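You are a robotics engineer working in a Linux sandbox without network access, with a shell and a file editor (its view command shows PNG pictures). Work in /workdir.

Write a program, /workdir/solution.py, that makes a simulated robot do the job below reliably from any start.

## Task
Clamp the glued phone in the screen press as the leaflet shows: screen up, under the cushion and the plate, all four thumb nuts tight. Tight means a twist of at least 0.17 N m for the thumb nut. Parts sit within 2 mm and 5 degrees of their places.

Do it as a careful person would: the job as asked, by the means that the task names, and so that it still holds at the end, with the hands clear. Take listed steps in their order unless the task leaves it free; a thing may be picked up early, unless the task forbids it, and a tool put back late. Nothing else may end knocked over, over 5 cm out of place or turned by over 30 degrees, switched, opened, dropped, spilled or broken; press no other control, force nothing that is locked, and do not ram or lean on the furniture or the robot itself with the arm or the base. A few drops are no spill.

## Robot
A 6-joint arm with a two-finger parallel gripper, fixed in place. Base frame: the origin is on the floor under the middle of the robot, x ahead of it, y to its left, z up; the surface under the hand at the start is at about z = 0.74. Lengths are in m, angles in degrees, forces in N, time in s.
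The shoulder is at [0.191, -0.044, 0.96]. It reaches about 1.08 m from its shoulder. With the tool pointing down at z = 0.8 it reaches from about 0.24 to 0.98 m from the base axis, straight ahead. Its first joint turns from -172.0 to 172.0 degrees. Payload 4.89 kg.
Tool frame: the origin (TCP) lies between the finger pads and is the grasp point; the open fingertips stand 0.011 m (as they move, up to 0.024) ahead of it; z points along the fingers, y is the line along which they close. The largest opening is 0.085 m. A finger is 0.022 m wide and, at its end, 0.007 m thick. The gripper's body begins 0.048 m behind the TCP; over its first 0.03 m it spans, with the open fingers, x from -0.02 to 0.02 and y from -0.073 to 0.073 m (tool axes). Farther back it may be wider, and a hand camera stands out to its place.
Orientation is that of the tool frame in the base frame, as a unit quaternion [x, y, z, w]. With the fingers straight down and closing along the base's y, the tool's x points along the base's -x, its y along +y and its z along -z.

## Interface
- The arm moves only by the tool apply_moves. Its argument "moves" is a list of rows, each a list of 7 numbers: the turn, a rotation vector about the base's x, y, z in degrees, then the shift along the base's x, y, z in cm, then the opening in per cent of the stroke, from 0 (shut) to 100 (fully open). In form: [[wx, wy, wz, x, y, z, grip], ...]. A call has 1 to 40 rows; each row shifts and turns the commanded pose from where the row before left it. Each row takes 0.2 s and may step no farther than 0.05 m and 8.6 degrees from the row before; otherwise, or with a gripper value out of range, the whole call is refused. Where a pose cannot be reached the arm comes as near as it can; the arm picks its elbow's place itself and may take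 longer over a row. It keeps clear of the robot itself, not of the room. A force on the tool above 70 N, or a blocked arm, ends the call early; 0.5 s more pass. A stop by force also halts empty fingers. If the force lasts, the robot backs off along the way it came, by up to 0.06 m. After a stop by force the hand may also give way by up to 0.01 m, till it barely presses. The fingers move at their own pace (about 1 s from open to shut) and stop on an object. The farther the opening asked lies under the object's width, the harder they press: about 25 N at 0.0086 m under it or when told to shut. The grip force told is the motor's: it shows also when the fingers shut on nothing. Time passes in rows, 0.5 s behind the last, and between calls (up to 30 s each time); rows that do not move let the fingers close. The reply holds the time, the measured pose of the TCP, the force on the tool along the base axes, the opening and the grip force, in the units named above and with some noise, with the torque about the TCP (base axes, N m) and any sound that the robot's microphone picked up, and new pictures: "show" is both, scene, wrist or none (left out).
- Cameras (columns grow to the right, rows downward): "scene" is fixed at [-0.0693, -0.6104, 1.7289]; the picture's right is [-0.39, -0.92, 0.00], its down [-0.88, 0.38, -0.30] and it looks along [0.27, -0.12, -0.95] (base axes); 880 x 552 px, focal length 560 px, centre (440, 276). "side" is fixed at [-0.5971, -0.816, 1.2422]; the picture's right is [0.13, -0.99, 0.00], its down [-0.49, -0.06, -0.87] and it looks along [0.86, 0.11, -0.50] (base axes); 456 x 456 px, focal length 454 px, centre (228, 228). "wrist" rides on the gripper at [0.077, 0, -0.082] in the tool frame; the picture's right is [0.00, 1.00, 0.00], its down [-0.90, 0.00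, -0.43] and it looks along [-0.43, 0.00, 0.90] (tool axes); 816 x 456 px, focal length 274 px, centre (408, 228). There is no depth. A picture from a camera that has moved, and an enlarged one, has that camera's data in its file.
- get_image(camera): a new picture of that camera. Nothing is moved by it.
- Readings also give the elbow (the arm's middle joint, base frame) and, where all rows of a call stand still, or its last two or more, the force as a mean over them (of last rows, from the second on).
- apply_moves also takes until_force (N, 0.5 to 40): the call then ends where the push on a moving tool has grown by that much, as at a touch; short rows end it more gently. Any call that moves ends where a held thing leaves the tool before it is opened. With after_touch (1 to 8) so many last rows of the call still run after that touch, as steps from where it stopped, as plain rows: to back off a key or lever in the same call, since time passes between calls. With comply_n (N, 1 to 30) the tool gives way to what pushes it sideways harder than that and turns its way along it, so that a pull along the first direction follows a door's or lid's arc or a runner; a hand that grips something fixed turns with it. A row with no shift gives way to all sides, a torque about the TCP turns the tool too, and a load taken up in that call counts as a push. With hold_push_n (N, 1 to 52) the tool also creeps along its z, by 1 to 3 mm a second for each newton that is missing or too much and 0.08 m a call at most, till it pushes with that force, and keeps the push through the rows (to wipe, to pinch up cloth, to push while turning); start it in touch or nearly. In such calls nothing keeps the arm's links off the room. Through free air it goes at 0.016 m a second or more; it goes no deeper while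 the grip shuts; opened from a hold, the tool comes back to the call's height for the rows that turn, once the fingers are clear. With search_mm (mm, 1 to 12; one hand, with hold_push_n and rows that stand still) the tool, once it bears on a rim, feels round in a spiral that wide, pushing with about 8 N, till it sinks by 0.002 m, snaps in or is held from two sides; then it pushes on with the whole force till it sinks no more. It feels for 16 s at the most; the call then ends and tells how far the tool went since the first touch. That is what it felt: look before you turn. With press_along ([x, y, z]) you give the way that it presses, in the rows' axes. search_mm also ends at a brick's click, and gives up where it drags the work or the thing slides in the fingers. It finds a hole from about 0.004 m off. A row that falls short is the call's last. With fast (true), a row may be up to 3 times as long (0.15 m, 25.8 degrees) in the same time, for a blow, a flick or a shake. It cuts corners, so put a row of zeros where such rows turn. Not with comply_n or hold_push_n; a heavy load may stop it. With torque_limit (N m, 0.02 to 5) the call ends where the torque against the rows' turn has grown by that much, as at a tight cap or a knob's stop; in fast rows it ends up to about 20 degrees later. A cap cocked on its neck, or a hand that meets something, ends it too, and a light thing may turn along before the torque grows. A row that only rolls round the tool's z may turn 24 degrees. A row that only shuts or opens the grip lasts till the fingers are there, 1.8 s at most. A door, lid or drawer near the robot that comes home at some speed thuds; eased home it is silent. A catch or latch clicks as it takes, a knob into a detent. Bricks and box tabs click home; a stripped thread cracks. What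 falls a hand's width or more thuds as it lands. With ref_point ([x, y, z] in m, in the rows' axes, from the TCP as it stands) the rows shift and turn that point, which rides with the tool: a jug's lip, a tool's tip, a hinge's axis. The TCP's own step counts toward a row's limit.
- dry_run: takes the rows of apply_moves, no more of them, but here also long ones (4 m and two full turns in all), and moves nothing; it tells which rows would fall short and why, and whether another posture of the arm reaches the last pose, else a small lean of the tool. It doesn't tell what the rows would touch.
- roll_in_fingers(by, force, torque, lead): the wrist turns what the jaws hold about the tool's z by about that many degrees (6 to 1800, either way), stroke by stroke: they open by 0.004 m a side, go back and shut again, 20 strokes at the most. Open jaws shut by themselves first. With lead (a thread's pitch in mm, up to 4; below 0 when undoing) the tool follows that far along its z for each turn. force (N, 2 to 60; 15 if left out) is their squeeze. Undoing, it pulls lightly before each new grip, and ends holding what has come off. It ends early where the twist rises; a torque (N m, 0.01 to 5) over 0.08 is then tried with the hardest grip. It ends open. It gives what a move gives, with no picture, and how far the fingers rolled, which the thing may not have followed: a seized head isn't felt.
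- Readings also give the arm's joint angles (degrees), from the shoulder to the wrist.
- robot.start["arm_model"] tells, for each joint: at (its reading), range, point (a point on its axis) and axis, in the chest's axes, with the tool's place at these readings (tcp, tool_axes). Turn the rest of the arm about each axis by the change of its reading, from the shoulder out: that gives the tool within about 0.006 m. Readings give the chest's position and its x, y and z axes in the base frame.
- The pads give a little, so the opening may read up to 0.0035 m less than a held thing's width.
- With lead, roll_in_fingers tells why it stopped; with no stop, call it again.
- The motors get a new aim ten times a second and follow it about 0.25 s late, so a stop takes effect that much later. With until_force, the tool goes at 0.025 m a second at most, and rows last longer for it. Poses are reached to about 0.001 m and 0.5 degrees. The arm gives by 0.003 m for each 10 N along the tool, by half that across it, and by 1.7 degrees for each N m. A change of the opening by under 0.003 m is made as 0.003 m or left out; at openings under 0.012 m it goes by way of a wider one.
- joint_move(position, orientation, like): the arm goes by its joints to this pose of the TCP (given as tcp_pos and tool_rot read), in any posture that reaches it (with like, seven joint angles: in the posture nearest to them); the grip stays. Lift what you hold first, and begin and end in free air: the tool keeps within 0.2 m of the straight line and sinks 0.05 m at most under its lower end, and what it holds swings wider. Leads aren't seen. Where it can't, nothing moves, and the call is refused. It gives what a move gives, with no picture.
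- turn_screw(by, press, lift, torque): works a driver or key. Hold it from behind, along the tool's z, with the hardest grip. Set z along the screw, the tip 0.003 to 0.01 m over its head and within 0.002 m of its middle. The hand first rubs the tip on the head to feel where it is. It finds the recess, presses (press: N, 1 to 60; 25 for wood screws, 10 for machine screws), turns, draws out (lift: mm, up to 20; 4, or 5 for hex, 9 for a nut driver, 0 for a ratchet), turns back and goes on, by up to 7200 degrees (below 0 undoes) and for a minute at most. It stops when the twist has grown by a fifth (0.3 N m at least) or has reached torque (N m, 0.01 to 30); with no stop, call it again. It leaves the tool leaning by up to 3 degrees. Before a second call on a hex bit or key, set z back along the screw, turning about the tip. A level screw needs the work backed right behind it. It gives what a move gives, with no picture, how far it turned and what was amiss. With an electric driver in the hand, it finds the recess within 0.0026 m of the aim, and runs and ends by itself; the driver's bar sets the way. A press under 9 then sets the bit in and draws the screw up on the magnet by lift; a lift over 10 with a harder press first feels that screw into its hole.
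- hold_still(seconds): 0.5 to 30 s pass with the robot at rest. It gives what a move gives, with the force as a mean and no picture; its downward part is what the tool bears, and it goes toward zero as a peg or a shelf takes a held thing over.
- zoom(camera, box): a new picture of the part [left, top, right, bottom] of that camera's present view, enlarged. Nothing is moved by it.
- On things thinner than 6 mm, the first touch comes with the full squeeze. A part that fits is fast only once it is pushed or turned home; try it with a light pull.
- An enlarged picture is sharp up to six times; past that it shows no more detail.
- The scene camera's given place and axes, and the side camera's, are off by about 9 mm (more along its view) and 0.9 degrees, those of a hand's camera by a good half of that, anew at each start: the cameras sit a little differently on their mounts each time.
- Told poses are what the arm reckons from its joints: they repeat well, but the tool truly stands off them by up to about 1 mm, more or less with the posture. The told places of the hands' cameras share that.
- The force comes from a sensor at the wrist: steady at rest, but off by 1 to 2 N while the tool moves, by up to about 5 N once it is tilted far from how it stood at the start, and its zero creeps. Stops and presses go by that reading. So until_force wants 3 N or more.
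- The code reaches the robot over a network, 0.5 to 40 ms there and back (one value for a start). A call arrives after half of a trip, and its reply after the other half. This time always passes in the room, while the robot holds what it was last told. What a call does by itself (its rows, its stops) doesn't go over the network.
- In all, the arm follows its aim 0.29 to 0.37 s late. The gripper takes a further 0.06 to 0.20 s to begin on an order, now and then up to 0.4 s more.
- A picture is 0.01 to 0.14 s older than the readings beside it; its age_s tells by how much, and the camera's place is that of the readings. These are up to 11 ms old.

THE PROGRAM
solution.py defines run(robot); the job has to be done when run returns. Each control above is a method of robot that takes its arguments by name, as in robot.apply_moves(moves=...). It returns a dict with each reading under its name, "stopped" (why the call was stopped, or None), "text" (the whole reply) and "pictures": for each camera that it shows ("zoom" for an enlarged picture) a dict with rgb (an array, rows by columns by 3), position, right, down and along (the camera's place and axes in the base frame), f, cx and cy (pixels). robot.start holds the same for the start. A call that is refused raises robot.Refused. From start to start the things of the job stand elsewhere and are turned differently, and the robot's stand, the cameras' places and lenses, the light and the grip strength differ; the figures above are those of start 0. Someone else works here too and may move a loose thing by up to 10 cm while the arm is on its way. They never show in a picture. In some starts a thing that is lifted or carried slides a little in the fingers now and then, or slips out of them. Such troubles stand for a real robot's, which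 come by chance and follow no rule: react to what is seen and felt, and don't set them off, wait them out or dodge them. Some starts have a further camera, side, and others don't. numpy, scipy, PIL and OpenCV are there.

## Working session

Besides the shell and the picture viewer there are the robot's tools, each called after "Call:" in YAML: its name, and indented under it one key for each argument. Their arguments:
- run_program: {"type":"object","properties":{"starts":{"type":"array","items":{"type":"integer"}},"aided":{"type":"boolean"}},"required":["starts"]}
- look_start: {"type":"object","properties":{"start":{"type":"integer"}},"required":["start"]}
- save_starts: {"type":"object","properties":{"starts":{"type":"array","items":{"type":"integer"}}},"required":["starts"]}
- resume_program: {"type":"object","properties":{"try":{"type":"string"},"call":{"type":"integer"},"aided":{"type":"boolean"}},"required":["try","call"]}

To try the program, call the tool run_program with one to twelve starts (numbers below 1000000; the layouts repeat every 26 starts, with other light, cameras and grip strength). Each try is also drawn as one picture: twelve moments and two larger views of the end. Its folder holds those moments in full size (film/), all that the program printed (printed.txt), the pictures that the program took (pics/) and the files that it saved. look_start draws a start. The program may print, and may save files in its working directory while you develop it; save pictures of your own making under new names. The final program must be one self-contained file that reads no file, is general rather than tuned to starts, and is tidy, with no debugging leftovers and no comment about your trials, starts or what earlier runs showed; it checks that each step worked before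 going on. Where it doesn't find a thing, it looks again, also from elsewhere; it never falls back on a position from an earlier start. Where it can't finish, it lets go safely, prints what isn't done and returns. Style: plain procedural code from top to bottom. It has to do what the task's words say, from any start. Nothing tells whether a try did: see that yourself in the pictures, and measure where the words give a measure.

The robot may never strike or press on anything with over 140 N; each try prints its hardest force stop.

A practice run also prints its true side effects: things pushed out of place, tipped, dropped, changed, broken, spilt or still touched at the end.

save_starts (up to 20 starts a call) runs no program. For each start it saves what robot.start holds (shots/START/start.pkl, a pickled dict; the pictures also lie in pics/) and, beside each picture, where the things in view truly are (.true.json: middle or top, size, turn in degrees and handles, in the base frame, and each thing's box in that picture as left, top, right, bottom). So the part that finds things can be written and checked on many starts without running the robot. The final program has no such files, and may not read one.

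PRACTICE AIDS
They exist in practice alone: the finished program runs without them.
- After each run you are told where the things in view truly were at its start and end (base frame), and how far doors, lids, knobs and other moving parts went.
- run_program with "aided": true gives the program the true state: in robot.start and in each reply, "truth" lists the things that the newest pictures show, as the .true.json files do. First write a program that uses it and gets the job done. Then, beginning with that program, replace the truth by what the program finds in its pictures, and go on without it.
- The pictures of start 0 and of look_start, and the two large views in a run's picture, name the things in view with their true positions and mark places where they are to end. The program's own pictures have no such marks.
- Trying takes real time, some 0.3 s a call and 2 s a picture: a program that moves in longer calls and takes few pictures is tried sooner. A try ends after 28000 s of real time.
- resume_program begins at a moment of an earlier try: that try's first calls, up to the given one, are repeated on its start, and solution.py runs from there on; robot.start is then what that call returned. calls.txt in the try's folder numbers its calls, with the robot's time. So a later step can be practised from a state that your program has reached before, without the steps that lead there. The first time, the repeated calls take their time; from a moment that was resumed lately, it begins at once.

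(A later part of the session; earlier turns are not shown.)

```bash
cd /workdir && cat src/p1.py
```

```text
"""Clamp the glued phone in the screen press.

Phone, cushion and plate go into the press in the leaflet's order. The four
thumb nuts are then run down their studs and tightened crosswise.

Lengths are in metres and angles in degrees. A pose is a pair (position, axes);
a part's position is the middle of its underside, its x axis its long side.
"""
import cv2
import numpy as np
from scipy.ndimage import gaussian_filter1d, map_coordinates
from scipy.spatial.transform import Rotation

# ------------------------------------------------------------------ the parts

UP = np.array([0.0, 0.0, 1.0])
STUDS = [(0.0724, 0.0442), (-0.0724, -0.0442), (0.0724, -0.0442), (-0.0724, 0.0442)]
STUD_TOP = 0.053
PITCH = 0.001
# Half length, half width and height.
SIZE = {"base": (0.09, 0.056, 0.053), "phone": (0.068, 0.0295, 0.010),
        "cushion": (0.068, 0.0295, 0.009), "plate": (0.086, 0.056, 0.032),
        "nut": (0.0125, 0.0125, 0.015)}
# Height of each part's underside over the bench, once it is in the press.
SEAT = {"phone": 0.0168, "cushion": 0.0268, "plate": 0.0358, "nut": 0.0438}
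NUT_ON_TIP = 0.0495
# Width between the pads, and the fingertips' height over the part's underside.
GRIP_WIDTH = {"phone": 0.059, "cushion": 0.058, "plate": 0.018, "nut": 0.025}
GRIP_HEIGHT = {"phone": 0.0012, "cushion": 0.0012, "plate": 0.011, "nut": 0.0035}
# The leaflets stand on boards that lean backwards.
BOARD_LENGTH, BOARD_LEAN = 0.306, 30.0

SNUG, TIGHT = 0.07, 0.25    # N m; the job asks for 0.17 at least

# ------------------------------------------------------------------ the robot

STROKE = 0.0853
UPPER_ARM, FOREARM, WRIST_SIDE, WRIST_LINK, HAND = 0.425, 0.392, 0.134, 0.1, 0.242
ROLL_LIMIT = 160.0          # working range of the last joint
TRAVEL = 0.105              # the TCP's height over the bench between places
MAST = (-0.075, -0.174)     # the camera mast on the robot's stand
TUCKED = [-10.0, 0.0, 100.0, 90.0, 90.0]    # joints 2 to 6 with the hand drawn in and high

state = {}


class Mishap(Exception):
    """A step didn't work."""


# ------------------------------------------------------------------- geometry

def direction(angle):
    return np.array([np.cos(np.radians(angle)), np.sin(np.radians(angle)), 0.0])


def bearing(vector):
    return np.degrees(np.arctan2(vector[1], vector[0]))


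def wrap(angle):
    return (angle + 180.0) % 360.0 - 180.0


def turned(vector):
    """The matrix of a rotation vector in degrees."""
    return Rotation.from_rotvec(vector, degrees=True).as_matrix()


def rotation_between(start, end):
    return Rotation.from_matrix(end @ start.T).as_rotvec(degrees=True)


def tipping(start, end):
    """The smallest rotation vector that takes one unit vector to another."""
    axis = np.cross(start, end)
    size = np.linalg.norm(axis)
    return axis / max(size, 1e-9) * np.degrees(np.arctan2(size, start @ end))


def tilt_of(pose):
    return np.linalg.norm(tipping(UP, pose[1][:, 2]))


def compose(outer, inner):
    return outer[0] + outer[1] @ inner[0], outer[1] @ inner[1]


def invert(pose):
    return -pose[1].T @ pose[0], pose[1].T


def shifted(pose, shift):
    return pose[0] + shift, pose[1]


def nudged(pose, change):
    """The pose moved in its own axes by three lengths and three angles (radians)."""
    return compose(pose, (change[:3], Rotation.from_rotvec(change[3:6]).as_matrix()))


def at_height(point, height):
    return np.array([point[0], point[1], state["bench"] + height])


def lying(point, yaw, height=0.0):
    return at_height(point, height), turned(UP * yaw)


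def apart(a, b):
    """Distance seen from above."""
    return np.hypot(a[0] - b[0], a[1] - b[1])


def tool_axes(heading, lean=0.0):
    """Fingers down, the camera's side towards heading; lean tips the fingers that way."""
    x = direction(heading)
    return np.stack([x, np.cross(-UP, x), -UP], 1) @ turned([0.0, lean, 0.0])


def finger_length(opening):
    """How far the fingertips stand ahead of the TCP."""
    return np.interp(opening, [0.025, 0.0384, 0.0584, 0.0724, STROKE],
                     [0.0241, 0.0228, 0.0197, 0.0158, 0.0109])


def corners(kind, pose):
    x, y, z = SIZE[kind]
    return [pose[0] + pose[1] @ [i * x, j * y, k * z] for i in (-1, 1) for j in (-1, 1) for k in (0, 1)]


def tool_pose():
    return np.array(state["reading"]["tcp_pos"]), Rotation.from_quat(state["reading"]["tool_rot"]).as_matrix()


def joints():
    return np.array(state["reading"]["joint angles"])


def height_of(pose):
    return pose[0][2] - state["bench"]


def yaw_of(pose):
    return bearing(pose[1][:, 0])


def stud_place(index, height=0.0):
    return compose(state["base"], (np.array([*STUDS[index], height]), np.eye(3)))[0]


# -------------------------------------------------------- reach and clearance

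def arm_for(pose):
    """First joint, last joint, stretch (shoulder to wrist) and balls that cover the arm."""
    position, axes = pose
    hub = state["hub"]
    wrist = position - HAND * axes[:, 2]
    swing = bearing(wrist - hub) - np.degrees(np.arcsin(min(1.0, WRIST_SIDE / apart(wrist, hub))))
    side = direction(swing + 90)
    link = np.cross(axes[:, 2], side)
    link /= np.linalg.norm(link)
    roll = np.degrees(np.arctan2(link @ axes[:, 1], -link @ axes[:, 0]))
    forearm_end = wrist - WRIST_LINK * link - WRIST_SIDE * side
    span = forearm_end - hub
    stretch = np.linalg.norm(span)
    along = min(UPPER_ARM, (stretch ** 2 + UPPER_ARM ** 2 - FOREARM ** 2) / (2 * stretch))
    elbow = hub + (along * span + np.sqrt(UPPER_ARM ** 2 - along ** 2) * np.cross(span, side)) / stretch
    balls = [(wrist, 0.062), (wrist - WRIST_LINK * link, 0.062), (forearm_end, 0.062), (elbow, 0.07)]
    balls += [(forearm_end + share * (elbow - forearm_end), 0.05) for share in (0.15, 0.3, 0.45, 0.6, 0.8)]
    for x, y, z, radius in ((0, 0, -0.16, 0.048), (0, 0, -0.09, 0.055), (0.077, 0, -0.082, 0.022),
                            (0, 0.055, -0.045, 0.022), (0, -0.055, -0.045, 0.022), (0, 0, 0, 0.02)):
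        balls.append((position + axes @ [x, y, z], radius))
    return swing, roll, stretch, balls


def board_distance(points):
    """Distance of points from the nearest leaflet board; what is under a board counts as in it."""
    nearest = np.full(len(points), 1.0)
    for foot, along, length, facing in state["boards"]:
        slope = UP * np.cos(np.radians(BOARD_LEAN)) - facing * np.sin(np.radians(BOARD_LEAN))
        normal = facing * np.cos(np.radians(BOARD_LEAN)) + UP * np.sin(np.radians(BOARD_LEAN))
        u, v, w = ((points - foot) @ axis for axis in (along, slope, normal))
        outside = [u - np.clip(u, 0, length), v - np.clip(v, 0, BOARD_LENGTH), np.maximum(w, 0)]
        nearest = np.minimum(nearest, np.linalg.norm(outside, axis=0))
    return nearest


def clearance(pose):
    """The room that the arm and what it holds have from the boards and the mast."""
    balls = arm_for(pose)[3]
    if state["held"]:
        kind, grip = state["held"]
        balls += [(corner, 0.0) for corner in corners(kind, compose(pose, grip))]
    centres, radii = map(np.array, zip(*balls))
    return np.min(np.minimum(board_distance(centres), apart(centres.T, MAST) - 0.015) - radii)


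def workable(pose):
    _, roll, stretch, _ = arm_for(pose)
    return abs(roll) < 171 and 0.2 < stretch < 0.808 and clearance(pose) > 0.012


def above(pose):
    return at_height(pose[0], TRAVEL), pose[1]


def approachable(pose):
    return workable(above(pose)) and workable(pose)


def with_roll(point, roll):
    """The upright tool pose at a point that has the last joint at this angle."""
    return point, tool_axes(arm_for((point, tool_axes(0)))[0] + 180 - roll)


def inward(point):
    """The level direction to where the arm works at ease: half stretched, and away from boards and mast."""
    easy = state["hub"] + 0.55 * direction(max(bearing(state["middle"] - state["hub"]), -70))
    return direction(bearing(easy + sum(0.08 * board[3] for board in state["boards"][:1]) - point))


def drawn_in(point, roll):
    """The upright pose with this roll that is nearest to the point and workable."""
    for back in np.arange(0, 0.4, 0.01):
        pose = with_roll(point + back * inward(point), roll)
        if workable(pose):
            return pose
    raise Mishap("a place is out of reach")


def effort(pose):
    """A cost for choosing among poses: little roll from here, much room from the boards."""
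    roll = abs(arm_for(pose)[1] - joints()[6])
    return roll / 360 + 40 * max(0.0, 0.04 - clearance(pose))


def pose_at(angles):
    """The tool's pose for these joint angles."""
    model, chest = state["robot"].start["arm_model"], state["chest"]
    pose = np.array(model["tcp"]), Rotation.from_matrix(np.array(model["tool_axes"]).T).as_matrix()
    for angle, at, point, axis in reversed(list(zip(angles, model["at"], model["point"], model["axis"]))):
        turn = turned(np.array(axis) * (angle - at))
        pose = compose((point - turn @ point, turn), pose)
    return compose(chest, pose)
```

```bash
cd /workdir && cat src/p2.py
```

```text
# ------------------------------------------------------------------- pictures

def picture_from(data):
    axes = np.stack([data["right"], data["down"], data["along"]], 1).astype(float)
    return {"rgb": data["rgb"].astype(np.float32), "size": np.array(data["rgb"].shape[1::-1]),
            "f": data["f"], "centre": np.array([data["cx"], data["cy"]]),
            "pose": (np.array(data["position"], float), Rotation.from_matrix(axes).as_matrix())}


def scene_picture():
    picture = picture_from(state["robot"].get_image(camera="scene")["pictures"]["scene"])
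    picture["pose"] = shifted(picture["pose"], state["scene_error"])
    picture["arm"] = arm_for(tool_pose())[3]
    return picture


def camera_at(tool):
    """The hand camera as it truly stands with the tool at this pose."""
    return dict(state["lens"], tool=tool, opening=state["reading"]["gripper_width"],
                pose=nudged(compose(tool, state["mount"]), state["mount_error"]))


def wrist_picture(points=None):
    """A picture from the hand, enlarged so that it just holds the points if any are given."""
    if points is None:
        data = state["robot"].get_image(camera="wrist")["pictures"]["wrist"]
    else:
        size = state["lens"]["size"]
        pixels = np.clip(project(camera_at(tool_pose()), np.array(points))[0], 0, size)
        half = size * np.clip(np.max((np.ptp(pixels, axis=0) + 30) / size), 1 / 5, 1) / 2
        middle = np.clip((pixels.min(0) + pixels.max(0)) / 2, half, size - half)
        box = [int(round(value)) for value in (*(middle - half), *(middle + half))]
        data = state["robot"].zoom(camera="wrist", box=box)["pictures"]["zoom"]
    picture = picture_from(data)
    camera = camera_at(compose(picture["pose"], invert(state["mount"])))
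    return dict(picture, tool=camera["tool"], opening=camera["opening"], pose=camera["pose"])


def project(picture, points):
    """Pixel places and depths of points."""
    local = (points - picture["pose"][0]) @ picture["pose"][1]
    depth = np.maximum(local[..., 2], 1e-3)
    return picture["centre"] + picture["f"] * local[..., :2] / depth[..., None], depth


def in_view(picture, points):
    """Which points lie in the picture and are not hidden by the robot or by what it holds."""
    pixels, _ = project(picture, points)
    seen = np.all((pixels > 3) & (pixels < picture["size"] - 3), -1)
    eye = picture["pose"][0]
    rays = points - eye
    for centre, radius in picture.get("arm", []):
        seen &= np.linalg.norm(np.cross(rays, centre - eye), axis=-1) > \
            (radius + 0.025) * np.linalg.norm(rays, axis=-1)
    if "tool" in picture:
        position, axes = picture["tool"]
        start, way = (eye - position) @ axes, rays @ axes
        gap, tip = picture["opening"] / 2, finger_length(picture["opening"])
        for x in (0.011, 0.0, -0.011):
            share = (x - start[0]) / np.minimum(way[..., 0], -1e-6)
            y, z = np.abs(start[1] + share * way[..., 1]), start[2] + share * way[..., 2]
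            outer = gap + np.interp(z, [-0.04, -0.015, 0.008, tip], [0.075, 0.035, 0.016, 0.010])
            finger = (z < tip + 0.002) & (y > gap - 0.0005) & (y < outer)
            seen &= (share > 1) | ~(finger | (z < -0.036))
    if "held" in picture:
        kind, (position, axes) = picture["held"]
        start, way = (eye - position) @ axes, rays @ axes
        for z in (0.0, 0.01):
            spot = start[:2] + way[..., :2] * ((z - start[2]) / way[..., 2:])
            seen &= np.any(np.abs(spot) > np.array(SIZE[kind][:2]) + 0.002, -1)
    return seen


# ----------------------------------------------------- finding parts by colour

def ramp(value, zero, one):
    return np.clip((value - zero) / (one - zero), 0, 1).astype(np.float32)


def colour_layers(picture):
    """How well each pixel fits each material. Colours are taken relative to the green bench."""
    if "layers" not in picture:
        level = np.log(cv2.GaussianBlur(picture["rgb"], (0, 0), 1.0) + 12)
        red, blue, light = level[..., 0] - level[..., 1], level[..., 2] - level[..., 1], level[..., 1]
        bench = (red + blue < -0.2) & (red < -0.05) & (blue < -0.06) & (blue > -0.4) & (light > np.log(50))
        if not bench.any():
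            bench[:] = True
        red, blue, light = (part - np.median(part[bench]) for part in (red, blue, light))

        def near(r, b, full, none):
            return ramp(np.hypot(red - r, blue - b), none, full)

        grey = ramp(red + blue, 0.14, 0.22) * near(0.17, 0.21, 0.25, 0.35)
        white = near(0.2, 0.16, 0.09, 0.13) * ramp(light, -0.25, -0.1)
        picture["layers"] = {
            "bench": near(0.0, -0.005, 0.06, 0.10) * ramp(light, -1.3, -1.0),
            "glass": np.maximum(near(0.03, 0.125, 0.06, 0.10) * ramp(light, -0.7, -0.5), 0.8 * white),
            "white": white,
            "dark": grey * ramp(light, -0.15, -0.35),
            "blue": near(-0.54, 0.52, 0.3, 0.45),
            "orange": near(0.68, -0.72, 0.22, 0.32),
            "brass": near(0.37, -0.62, 0.22, 0.32),
            "tinted": ramp(red - blue, 0.04, 0.10) * ramp(red, 0.12, 0.2)}
    return picture["layers"]


def top_view(picture, middle, half, cell, height):
    """Grid points on a level plane, which of them are seen, and a function that maps a layer on them."""
    steps = np.arange(-half, half + cell / 2, cell)
    x, y = np.meshgrid(middle[0] + steps, middle[1] + steps)
    points = np.stack([x, y, np.full_like(x, state["bench"] + height)], -1)
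    pixels = np.clip(project(picture, points)[0] - 0.5, -9, 9999).astype(np.float32)
    eye = picture["pose"][0]
    seen = in_view(picture, points) & (np.hypot(x - eye[0], y - eye[1]) < 1.5 * (eye[2] - points[..., 2]))
    return points, seen, lambda layer: cv2.remap(layer, pixels, None, cv2.INTER_LINEAR) * seen


def pattern_for(kind, layers):
    """A part's look from above: the height to view it at, and bands (layer, inner, outer half size)."""
    def around(own):
        return np.maximum(layers["bench"], 0.62 * (1 - np.maximum(own, layers["white"])))

    if kind == "nut":
        return 0.011, [(layers["brass"], (0.003, 0.003), (0.0115, 0.0115)),
                       (around(np.maximum(layers["brass"], layers["orange"])), (0.017, 0.017), (0.026, 0.026))]
    if kind == "plate":
        return 0.02, [(layers["dark"], (0, 0), (0.028, 0.009)),
                      (np.maximum(layers["glass"], 0.6 * (1 - layers["dark"])), (0.033, 0.014), (0.07, 0.042))]
    if kind == "base":
        core = layers[("blue", "dark", "orange", "tinted")[min(len(state["done"]), 3)]]
        return 0.02, [(np.minimum(1.2 * core, 1), (0, 0), (0.066, 0.028)),
                      (1 - layers["bench"], (0.074, 0.036), (0.088, 0.054)),
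                      (around(layers["dark"]), (0.096, 0.062), (0.11, 0.076))]
    own = layers["dark" if kind == "phone" else "orange"]
    return 0.007, [(own, (0, 0), (0.067, 0.0285)), (around(own), (0.071, 0.033), (0.082, 0.044))]


def sightings(picture, kind, middle, half):
    """Places near middle where the picture shows such a part, as (score, pose), the best first."""
    cell = 0.002 if half < 0.3 else 0.003
    height, bands = pattern_for(kind, colour_layers(picture))
    points, seen, mapped = top_view(picture, middle, half + SIZE[kind][0], cell, height)
    views = [mapped(layer) for layer, _, _ in bands]
    reach = int(np.hypot(*bands[-1][2]) / cell) + 1
    x, y = np.meshgrid(*[np.arange(-reach, reach + 1) * cell] * 2)
    best, best_yaw = np.zeros(seen.shape, np.float32), np.zeros(seen.shape)
    for yaw in [0] if kind == "nut" else range(0, 180, 5):
        c, s, _ = direction(yaw)
        u, v = (np.hypot(x, y),) * 2 if kind == "nut" else (np.abs(c * x + s * y), np.abs(c * y - s * x))
        score = 1.0
        for view, (_, inner, outer) in zip(views, bands):
            band = (u < outer[0]) & (v < outer[1]) & ((u >= inner[0]) | (v >= inner[1]))
            kernel = (band / band.sum()).astype(np.float32)
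            mean, share = (cv2.filter2D(image, -1, kernel, borderType=cv2.BORDER_CONSTANT)
                           for image in (view, seen.astype(np.float32)))
            score = score * mean / np.maximum(share, 0.75)
        best_yaw[score > best] = yaw
        best = np.maximum(best, score)
    found = []
    while best.max() > 0.42 and len(found) < 12:
        peak = np.unravel_index(best.argmax(), best.shape)
        if on_open_bench(points[peak]):
            found.append((best[peak], lying(points[peak], best_yaw[peak])))
        best[apart(points.transpose(2, 0, 1), points[peak]) < 1.5 * SIZE[kind][0]] = 0
    return found


def on_open_bench(point):
    """Within the bench's outline and not where a leaflet's drawings appear."""
    for foot, along, length, facing in state["boards"]:
        behind, offset = (foot - point) @ facing, (point - foot) @ along
        if behind > 0.005 and -0.3 * behind < offset < length + 0.3 * behind:
            return False
    return cv2.pointPolygonTest(state["outline"], (float(point[0]), float(point[1])), False) > 0


def scene_middle(picture):
    eye, axes = picture["pose"]
    return eye + axes[:, 2] * (state["bench"] - eye[2]) / axes[2, 2]


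def longest_run(points, cell):
    """The longest unbroken straight run among the points: their indices in order, and its direction."""
    run, way = [], None
    for angle in range(180):
        along, across = points @ direction(angle), points @ direction(angle + 90)
        counts, levels = np.histogram(across, np.arange(across.min(), across.max() + 3 * cell, cell))
        line = np.flatnonzero(np.abs(across - levels[np.argmax(counts[1:] + counts[:-1]) + 1]) < 1.3 * cell)
        line = line[np.argsort(along[line])]
        piece = max(np.split(line, np.flatnonzero(np.diff(along[line]) > 0.06) + 1), key=len)
        if len(piece) > len(run):
            run, way = piece, direction(angle)
    return run, way


def survey_bench(picture):
    """Notes the bench's outline and the foot lines of the leaflet boards that face the work."""
    cell, middle, layers = 0.004, scene_middle(picture), colour_layers(picture)
    points, seen, mapped = top_view(picture, middle, 0.8, cell, 0.0)
    bench = cv2.morphologyEx((mapped(layers["bench"]) > 0.5).astype(np.uint8), cv2.MORPH_OPEN, np.ones((5, 5)))
    _, labels, stats, _ = cv2.connectedComponentsWithStats(bench)
    bench = (stats[labels, cv2.CC_STAT_AREA] * cell ** 2 > 0.02) & (bench > 0)
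    if not bench.any():
        raise Mishap("the scene camera doesn't show the bench")
    state["outline"] = cv2.convexHull(points[bench][:, :2].astype(np.float32))
    white = cv2.morphologyEx((mapped(layers["white"]) > 0.5).astype(np.uint8), cv2.MORPH_CLOSE, np.ones((5, 5)))
    border = (white > cv2.erode(white, np.ones((3, 3)))) & (cv2.dilate(bench.astype(np.uint8), np.ones((9, 9))) > 0)
    left, boards = points[border], []
    while len(left) > 25:
        run, along = longest_run(left, cell)
        if len(run) < 22:
            break
        foot, facing = left[run[0]], np.cross(UP, along)
        length = (left[run[-1]] - foot) @ along
        foot = foot + facing * np.mean((left[run] - foot) @ facing)
        u, v = np.meshgrid(np.linspace(0.1, 0.9, 20) * length, np.linspace(0.01, 0.16, 16))

        def behind(image, way):
            cells = (foot + u[..., None] * along - v[..., None] * way - points[0, 0]) / cell
            return map_coordinates(image.astype(float), [cells[..., 1], cells[..., 0]], order=0).sum()

        if behind(bench, facing) > behind(bench, -facing):
            facing = -facing
        in_line = not boards or (facing @ boards[0][3] > 0.85 and (foot - boards[0][0]) @ boards[0][3] < 0.17)
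        if in_line and behind(white, facing) > 0.3 * behind(seen, facing):
            boards.append((foot - 0.01 * along, along, length + 0.02, facing))
        left = np.delete(left, run, 0)
    state["boards"] = boards


def note_clutter(picture):
    """Updates the map of what covers the bench."""
    _, seen, mapped = top_view(picture, state["middle"], 0.7, 0.005, 0.0)
    state["clutter"][seen] = mapped(1 - colour_layers(picture)["bench"])[seen]


def clutter_at(points):
    cells = (np.asarray(points)[..., :2] - state["middle"][:2] + 0.7) / 0.005
    return ramp(map_coordinates(state["clutter"], [cells[..., 1], cells[..., 0]], order=1, cval=1.0), 0.4, 0.8)


# ------------------------------------------------------ fitting parts by edges

# Weights on red, green and blue, and on their logarithms, whose differences shadows don't change.
DARK, GREY, BLACK = (0, -1, 0, 0, 0, 0), (0, 0, 0, 1, -2, 1), (0, -0.3, 0, 0.5, -1.2, 0.5)
BLUE, NOT_BLUE = (-0.7, 0, 0.7, 0, 0, 0), (0.3, -0.3, -0.7, 0, 0, 0)
ORANGE, BRASS = (0.7, -0.35, -0.35, 0, 0, 0), (0.7, 0, -0.7, 0, 0, 0)
GLASS, STEEL = (0, -0.5, 1.3, 0, 0, 0), (1, 0, -0.3, 0, 0, 0)


def rim(half_x, half_y, radius, low, top, colour, keep=None, gap=0.003):
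    """Samples round a rounded block, one a row: x, y, outward normal, low and top height, and
    the colour weights that fall on leaving the block. A low of nan leaves out the near side."""
    rows = []
    for quarter in range(4):
        out, along = direction(90 * quarter)[:2], direction(90 * quarter + 90)[:2]
        depth, length = (half_x, half_y) if quarter % 2 == 0 else (half_y, half_x)
        for offset in np.arange(-(length - radius) + gap / 2, length - radius, gap):
            rows.append([*(depth * out + offset * along), *out])
        count = int(np.pi / 2 * radius / gap)
        for angle in (np.arange(count) + 0.5) * 90 / max(count, 1):
            normal = direction(90 * quarter + angle)[:2]
            rows.append([*((depth - radius) * out + (length - radius) * along + radius * normal), *normal])
    return np.array([[*row, low, top, *colour] for row in rows if keep is None or keep(*row[:2])])


SLAB = rim(0.0896, 0.0557, 0.006, 0.002, 0.0138, GREY)
HANDLE = rim(0.0279, 0.0089, 0.004, 0.008, 0.0313, DARK, gap=0.002)
EDGES = {
    "base": np.vstack([SLAB, rim(0.0738, 0.035, 0.002, 0.014, 0.017, BLUE,
                                 keep=lambda x, y: abs(x) < 0.04 or abs(y) < 0.007)]),
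    "phone": rim(0.0677, 0.029, 0.006, 0.001, 0.0095, BLACK),
    "cushion": rim(0.0678, 0.0293, 0.006, 0.0005, 0.0088, ORANGE),
    "plate": np.vstack([HANDLE, rim(0.0859, 0.0557, 0.001, np.nan, 0.008, GLASS, gap=0.004)]),
    "nut": np.vstack([rim(0.00315, 0.00315, 0.00315, 0.015, 0.015, BLUE, gap=0.0008),
                      rim(0.01183, 0.01183, 0.01183, np.nan, 0.0147, BRASS, gap=0.0015)])}
STUD = rim(0.003, 0.003, 0.003, STUD_TOP - 0.002, STUD_TOP - 0.002, STEEL, gap=0.0008)
# The parts as they show in the press, and the press as it shows with 0 to 3 parts in it.
SEATED = dict(EDGES, phone=rim(0.0677, 0.029, 0.006, 0.001, 0.0095, NOT_BLUE))
PRESS = [EDGES["base"], SLAB, SLAB, EDGES["plate"] + SEAT["plate"] * np.isin(range(12), (4, 5))]

# How far a fit may stray along and about the part's axes (metres and radians).
ON_BENCH = np.array([0.02, 0.02, 1e-5, 1e-5, 1e-5, 0.2])
ANYWHERE = np.array([0.02, 0.02, 0.02, 0.15, 0.15, 0.2])
IN_HAND = np.array([0.006, 0.001, 0.002, 0.01, 0.1, 0.02])
NEAR_SEAT = np.array([0.005, 0.005, 0.003, 0.02, 0.02, 0.1])
ON_STUD = np.array([0.01, 0.01, 0.0003, 1e-5, 1e-5, 1e-5])


def mark_edges(picture, edges, pose, reach):
    """Looks across each visible edge sample, up to reach, for the step in colour.
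    Gives the samples (part's axes), the pixels found, the way across and which were found."""
    eye = compose(invert(pose), picture["pose"])[0]
    near_side = np.sum((eye[:2] - edges[:, :2]) * edges[:, 2:4], 1) > 0
    samples = np.column_stack([edges[:, :2], np.where(near_side, edges[:, 4], edges[:, 5])])
    use = np.isfinite(samples[:, 2])
    use[use] = in_view(picture, pose[0] + samples[use] @ pose[1].T)
    edges, samples = edges[use], samples[use]
    if len(samples) < 6:
        return samples, samples[:, :2], samples[:, :2], np.zeros(len(samples), bool)
    points = pose[0] + samples @ pose[1].T
    pixels, depth = project(picture, points)
    along = project(picture, points + 1e-4 * (edges[:, [3, 2]] * [-1, 1]) @ pose[1][:, :2].T)[0] - pixels
    along /= np.linalg.norm(along, axis=1, keepdims=True)
    across = along[:, ::-1] * [-1, 1]
    span = np.maximum(reach * picture["f"] / depth, 1.5)
    steps = np.arange(-np.ceil(span.max()) - 4, np.ceil(span.max()) + 4.1, 0.5)
    grid = pixels[:, None, None] + steps[None, :, None, None] * across[:, None, None] + \
        np.arange(-3, 4)[None, None, :, None] * along[:, None, None]
    colours = cv2.remap(picture["rgb"], (grid.reshape(len(grid), -1, 2) - 0.5).astype(np.float32), None,
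                        cv2.INTER_LINEAR, borderMode=cv2.BORDER_REPLICATE)
    colours = colours.reshape(*grid.shape[:3], 3).mean(2)
    profile = np.einsum("nsc,nc->ns", np.dstack([colours, 100 * np.log(colours + 12)]), edges[:, 6:])
    fall = -2 * gaussian_filter1d(profile, 2.0, axis=1, order=1)
    peaks = (fall >= np.roll(fall, 1, 1)) & (fall > np.roll(fall, -1, 1)) & (np.abs(steps) <= span[:, None])
    rating = np.where(peaks & (fall > 1.8), np.sqrt(np.abs(fall)) * (1 - 0.5 * (steps / span[:, None]) ** 2), 0)
    rows, best = np.arange(len(rating)), np.clip(rating.argmax(1), 1, len(steps) - 2)
    before, top, after = (fall[rows, best + k] for k in (-1, 0, 1))
    offset = steps[best] + 0.25 * np.clip((after - before) / np.maximum(2 * top - before - after, 1e-6), -1, 1)
    return samples, pixels + offset[:, None] * across, across, rating.max(1) > 0


def edge_misfit(picture, pose, marks):
    """How far, in metres, each edge that was found lies from where the pose puts it."""
    samples, pixels, across, found = marks
    expected, depth = project(picture, pose[0] + samples[found] @ pose[1].T)
    return np.sum((expected - pixels[found]) * across[found], 1) * depth / picture["f"]


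def solve(misfit, values, slack, scale, trust=30):
    """Robust least squares. The values keep near zero within slack; the misfits count as trust readings."""
    for _ in range(5):
        errors = misfit(values)
        slopes = np.stack([(misfit(values + 1e-6 * unit) - errors) / 1e-6 for unit in np.eye(len(values))], 1)
        weights = trust / max(len(errors), 1) / 0.0003 ** 2 / (1 + (errors / scale) ** 2) ** 2
        values = values - np.linalg.solve(slopes.T * weights @ slopes + np.diag(slack ** -2),
                                          slopes.T * weights @ errors + values / slack ** 2)
    return values


def fit(picture, edges, guess, slack, reach):
    """Fits the edges to the picture from a guess that is right to within reach.
    Gives the pose and the share of the visible edge samples that agree with it."""
    change = np.zeros(6)
    while True:
        marks = mark_edges(picture, edges, nudged(guess, change), reach)
        if marks[3].sum() < 6:
            return guess, 0.0
        change = solve(lambda values: edge_misfit(picture, nudged(guess, values), marks), change, slack, reach / 2)
        if reach < 0.001:
            break
        reach *= 0.6
    pose = nudged(guess, change)
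    grain = np.linalg.norm(pose[0] - picture["pose"][0]) / picture["f"]
    return pose, np.sum(np.abs(edge_misfit(picture, pose, marks)) < 0.0003 + 0.4 * grain) / len(marks[3])
```

```bash
cd /workdir && cat src/p3.py
```

```text
# --------------------------------------------------------------------- motion

STILL = [np.zeros(6)] * 2


def send(rows, **options):
    """Runs rows of a turn and a shift. Gives why the arm stopped early, if it did."""
    grip = float(np.clip(100 * state["opening"] / STROKE, 0, 100))
    for first in range(0, len(rows), 40):
        moves = [[*map(float, row[:3]), *map(float, 100 * row[3:]), grip] for row in rows[first:first + 40]]
        state["reading"] = state["robot"].apply_moves(moves=moves, **options)
        if state["held"] and not holds(state["held"][0]):
            kind, state["held"] = state["held"][0], None
            state["seen"][kind].insert(0, lying(tool_pose()[0], yaw_of(tool_pose())))
            raise Mishap(f"the {kind} slipped out of the fingers")
        if state["reading"]["stopped"]:
            break
    return state["reading"]["stopped"]


def holds(kind):
    return state["reading"]["gripper_width"] > GRIP_WIDTH[kind] - 0.006


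def set_opening(opening):
    state["opening"] = opening
    send(STILL[:1])


def rows_through(poses):
    poses = [tool_pose(), *poses]
    return [np.r_[rotation_between(a[1], b[1]), b[0] - a[0]] for a, b in zip(poses, poses[1:])]


def route(end, pace, bulge=np.zeros(3)):
    """Poses from here to the end, a row apart. The heading turns the way that the last joint allows."""
    start = tool_pose()
    leans = [tipping(-UP, pose[1][:, 2]) for pose in (start, end)]
    headings = [bearing(turned(-lean) @ pose[1][:, 0]) for lean, pose in zip(leans, (start, end))]
    swing, roll = arm_for(end)[:2]
    turn = headings[1] - headings[0]
    turn += 360 * round((wrap(swing - joints()[0]) - (roll - joints()[6]) - turn) / 360)
    length = np.linalg.norm(end[0] - start[0]) + np.pi * np.linalg.norm(bulge)
    count = int(max(length / pace, (abs(turn) + np.linalg.norm(leans[1] - leans[0])) / 8)) + 1
    return [(start[0] + share * (end[0] - start[0]) + np.sin(np.pi * share) * bulge,
             turned(leans[0] + share * (leans[1] - leans[0])) @ tool_axes(headings[0] + share * turn))
            for share in np.arange(1, count + 1) / count]


def go(end):
    """Moves through free air to a pose, round the boards if need be, and comes to rest there."""
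    pace = 0.03 if state["held"] else 0.045
    room = min(0.015, clearance(tool_pose()), clearance(end)) - 0.003
    for bulge in (0.0, 0.04, 0.08, 0.13, 0.2):
        poses = route(end, pace, bulge * inward((end[0] + tool_pose()[0]) / 2))
        if min(map(clearance, poses)) > room:
            break
    for _ in range(3):
        stopped = send(rows_through(poses) + STILL)
        if stopped:
            raise Mishap(f"the arm was stopped: {stopped}")
        here = tool_pose()
        if np.linalg.norm(here[0] - end[0]) < 0.002 and np.linalg.norm(rotation_between(here[1], end[1])) < 2:
            return
        poses = route(end, pace)
    raise Mishap("the arm doesn't reach a pose")


def rise():
    if height_of(tool_pose()) < TRAVEL - 0.004:
        send(rows_through(route(above(tool_pose()), 0.015 if state["held"] else 0.03)))


def travel(end):
    rise()
    go(end)


def feel_towards(end, step, force=4.0):
    """Moves slowly to a pose. Tells whether the hand met something on the way."""
    return bool(send(rows_through(route(end, step)), until_force=force))


def swing_to(swing):
    """Draws the hand in, high over the bench, and turns the first joint to this angle."""
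    if height_of(tool_pose()) < 0.19:
        travel(drawn_in(at_height(tool_pose()[0], 0.2), np.clip(joints()[6], -ROLL_LIMIT, ROLL_LIMIT)))
    stations = [[joints()[0], *TUCKED, joints()[6]]]
    if joints()[1] < -45:
        # An arm that is bent over backwards has room to unfold only when it points ahead.
        stations = [[0.0, *joints()[1:]], [0.0, *TUCKED, 0.0]]
    for end in [*stations, [max(swing, -85.0), *TUCKED, 0.0]]:
        start = joints()
        count = int(np.max(np.abs(end - start)[:6]) / 35) + 1
        for angles in np.linspace(start, end, count + 1)[1:]:
            position, axes = pose_at(angles)
            state["reading"] = state["robot"].joint_move(
                position=position.tolist(), orientation=Rotation.from_matrix(axes).as_quat().tolist(),
                like=angles.tolist())


# -------------------------------------------------------------------- looking

def edges_of(kind):
    return PRESS[len(state["done"])] if kind == "base" else EDGES[kind]


def measure(picture, kind, guess, reach):
    """The pose of a part that lies near the guess, level if that fits, or None."""
    pose, share = fit(picture, edges_of(kind), guess, ON_BENCH, reach)
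    if share < 0.7:
        free, free_share = fit(picture, edges_of(kind), pose, ANYWHERE, reach)
        if free_share > share + 0.15 and (tilt_of(free) > 4 or abs(height_of(free)) > 0.0035):
            pose, share = free, free_share
    return pose if share > 0.5 else None


def spot(picture, kind, near, half=0.14):
    """The pose of the part of this kind that a picture from the hand shows nearest to a place, or None."""
    found = sightings(picture, kind, near, half)
    for _, guess in sorted(found, key=lambda item: 2 * apart(item[1][0], near) - item[0])[:4]:
        pose = measure(picture, kind, guess, 0.004 if kind == "nut" else 0.009)
        if pose and not (kind == "nut" and on_stud(pose)):
            return pose
    return None


def on_stud(pose):
    return any(apart(pose[0], stud_place(index)) < 0.004 for index in range(4))


def view_of(kind, pose):
    """A workable tool pose over the part, or as near as can be, from which the hand camera sees it."""
    points = np.array(corners(kind, pose))
    for back in np.arange(0, 0.4, 0.02):
        point = at_height(pose[0] + back * inward(pose[0]), TRAVEL + back / 3)
        turns = (0, 180) if back == 0 and kind != "nut" else range(0, 360, 30)
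        views = [view for view in ((point, tool_axes(yaw_of(pose) + turn)) for turn in turns) if workable(view)]
        if views:
            return min(views, key=lambda view: effort(view) - 2 * in_view(camera_at(view), points).mean())
    raise Mishap(f"the {kind} is out of reach")


def scan_scene(picture, kinds):
    note_clutter(picture)
    for kind in kinds:
        found = sightings(picture, kind, state["middle"], 0.5)
        state["seen"][kind] = [pose for score, pose in found if score > 0.7 * found[0][0]][:6]


def places_to_look(kind):
    """Where the part was seen last, then where the scene camera shows it as the arm
    moves aside, then where the hand camera shows it from high over the bench."""
    aside = [bearing(state["middle"] - state["hub"]) - 18 + turn for turn in (45, -45)]
    for swing in [None, joints()[0], *aside]:
        if swing in aside:
            if not clear_of_wall(pose_at([swing, *TUCKED, 0.0])):
                continue
            swing_to(swing)
        if swing is not None:
            scan_scene(scene_picture(), [kind])
        while state["seen"][kind]:
            yield state["seen"][kind].pop(0)
    for angle in range(0, 360, 72):
        travel(drawn_in(at_height(state["middle"] + 0.2 * direction(angle), 0.2), 0.0))
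        for _, pose in sightings(wrist_picture(), kind, tool_pose()[0], 0.29)[:2]:
            yield pose


def clear_of_wall(pose):
    """The wall runs behind the boards."""
    return all((centre - foot) @ facing > radius - 0.15
               for foot, _, _, facing in state["boards"][:1] for centre, radius in arm_for(pose)[3])


def find(kind):
    """Brings the empty hand over such a part and gives the part's pose."""
    tried = []
    for guess in places_to_look(kind):
        if any(apart(guess[0], place) < 0.04 for place in tried):
            continue
        tried.append(guess[0])
        rise()
        state["opening"] = STROKE
        go(view_of(kind, guess))
        picture = wrist_picture()
        note_clutter(picture)
        pose = spot(picture, kind, guess[0])
        if pose:
            state["seen"][kind] = [other for other in state["seen"][kind] if apart(other[0], pose[0]) > 0.022]
            state["seen"][kind].insert(0, pose)
            return pose
    raise Mishap(f"the {kind} can't be found")


def note_base(pose):
    """Keeps the press's pose, with its studs numbered as before."""
    yaw = yaw_of(pose)
    if state["base"] and abs(wrap(yaw - yaw_of(state["base"]))) > 90:
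        yaw += 180
    state["base"] = lying(pose[0], yaw)
    state["seen"]["base"] = [state["base"]]


def look_at_press():
    """Measures the press from above with the empty hand, wherever it now stands. Gives the picture."""
    for _ in range(3):
        rise()
        state["opening"] = STROKE
        go(view_of("base", state["base"]))
        picture = wrist_picture(corners("base", state["base"]))
        pose, share = fit(picture, edges_of("base"), state["base"], ON_BENCH, 0.006)
        if share > 0.5:
            note_base(pose)
            return picture
        note_base(find("base"))
    raise Mishap("the press can't be measured")


def calibrate():
    """Finds how the hand camera truly sits, the bench's height and the press's pose, from
    four views of the press and a light touch on its pad."""
    first_guess = state["seen"]["base"][:1]
    note_base(find("base"))
    views = []
    for roll, offset, height in ((0, (0, 0), 0.14), (120, (-0.02, 0.05), 0.1),
                                 (-30, (-0.02, -0.05), 0.1), (-120, (0, 0), 0.1)):
        middle = with_roll(at_height(state["base"][0], height), roll)
        travel(drawn_in(middle[0] + middle[1][:, :2] @ offset, roll))
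        picture = wrist_picture(corners("base", state["base"]))
        pose, share = fit(picture, EDGES["base"], state["base"], ANYWHERE, 0.012)
        if share < 0.4:
            raise Mishap("the press isn't where it was seen")
        views.append((picture, mark_edges(picture, EDGES["base"], pose, 0.001)))
    solve_mount(views)
    for guess in first_guess:
        if apart(guess[0], state["base"][0]) < 0.03:
            state["scene_error"] = state["scene_error"] + state["base"][0] - guess[0]
    touch = drawn_in(at_height(state["base"][0], TRAVEL), joints()[6])
    if apart(touch[0], state["base"][0]) < 0.015:
        state["opening"] = 0.0
        go(touch)
        pad = SEAT["phone"] + finger_length(0.0)
        go((at_height(touch[0], pad + 0.04), touch[1]))
        if feel_towards((at_height(touch[0], pad + 0.008), touch[1]), 0.003) or \
                not feel_towards((at_height(touch[0], pad - 0.008), touch[1]), 0.001):
            raise Mishap("the press's pad isn't at the height where it was seen")
        send(STILL)
        state["bench"] = tool_pose()[0][2] - pad + 0.0003 * state["reading"]["contact_force"][2]
        solve_mount(views)


def solve_mount(views):
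    """Fits the camera's seat and the press's pose to all the views at once."""
    base = lying(state["base"][0], yaw_of(state["base"]))

    def base_for(values):
        return nudged(base, np.r_[values[6:8], 0, 0, 0, values[8]])

    def misfits(values):
        return [edge_misfit(dict(picture, pose=nudged(compose(picture["tool"], state["mount"]), values[:6])),
                            base_for(values), marks) for picture, marks in views]

    values = np.zeros(9)
    for scale in (0.01, 0.002, 0.0006):
        values = solve(lambda trial: np.concatenate(misfits(trial)), values,
                       np.array([0.004] * 3 + [0.009] * 3 + [0.02, 0.02, 0.1]), scale, trust=120)
    if max(np.median(np.abs(errors)) for errors in misfits(values)) > 0.0007:
        raise Mishap("the views of the press don't agree")
    state["mount_error"] = values[:6]
    note_base(base_for(values))
```

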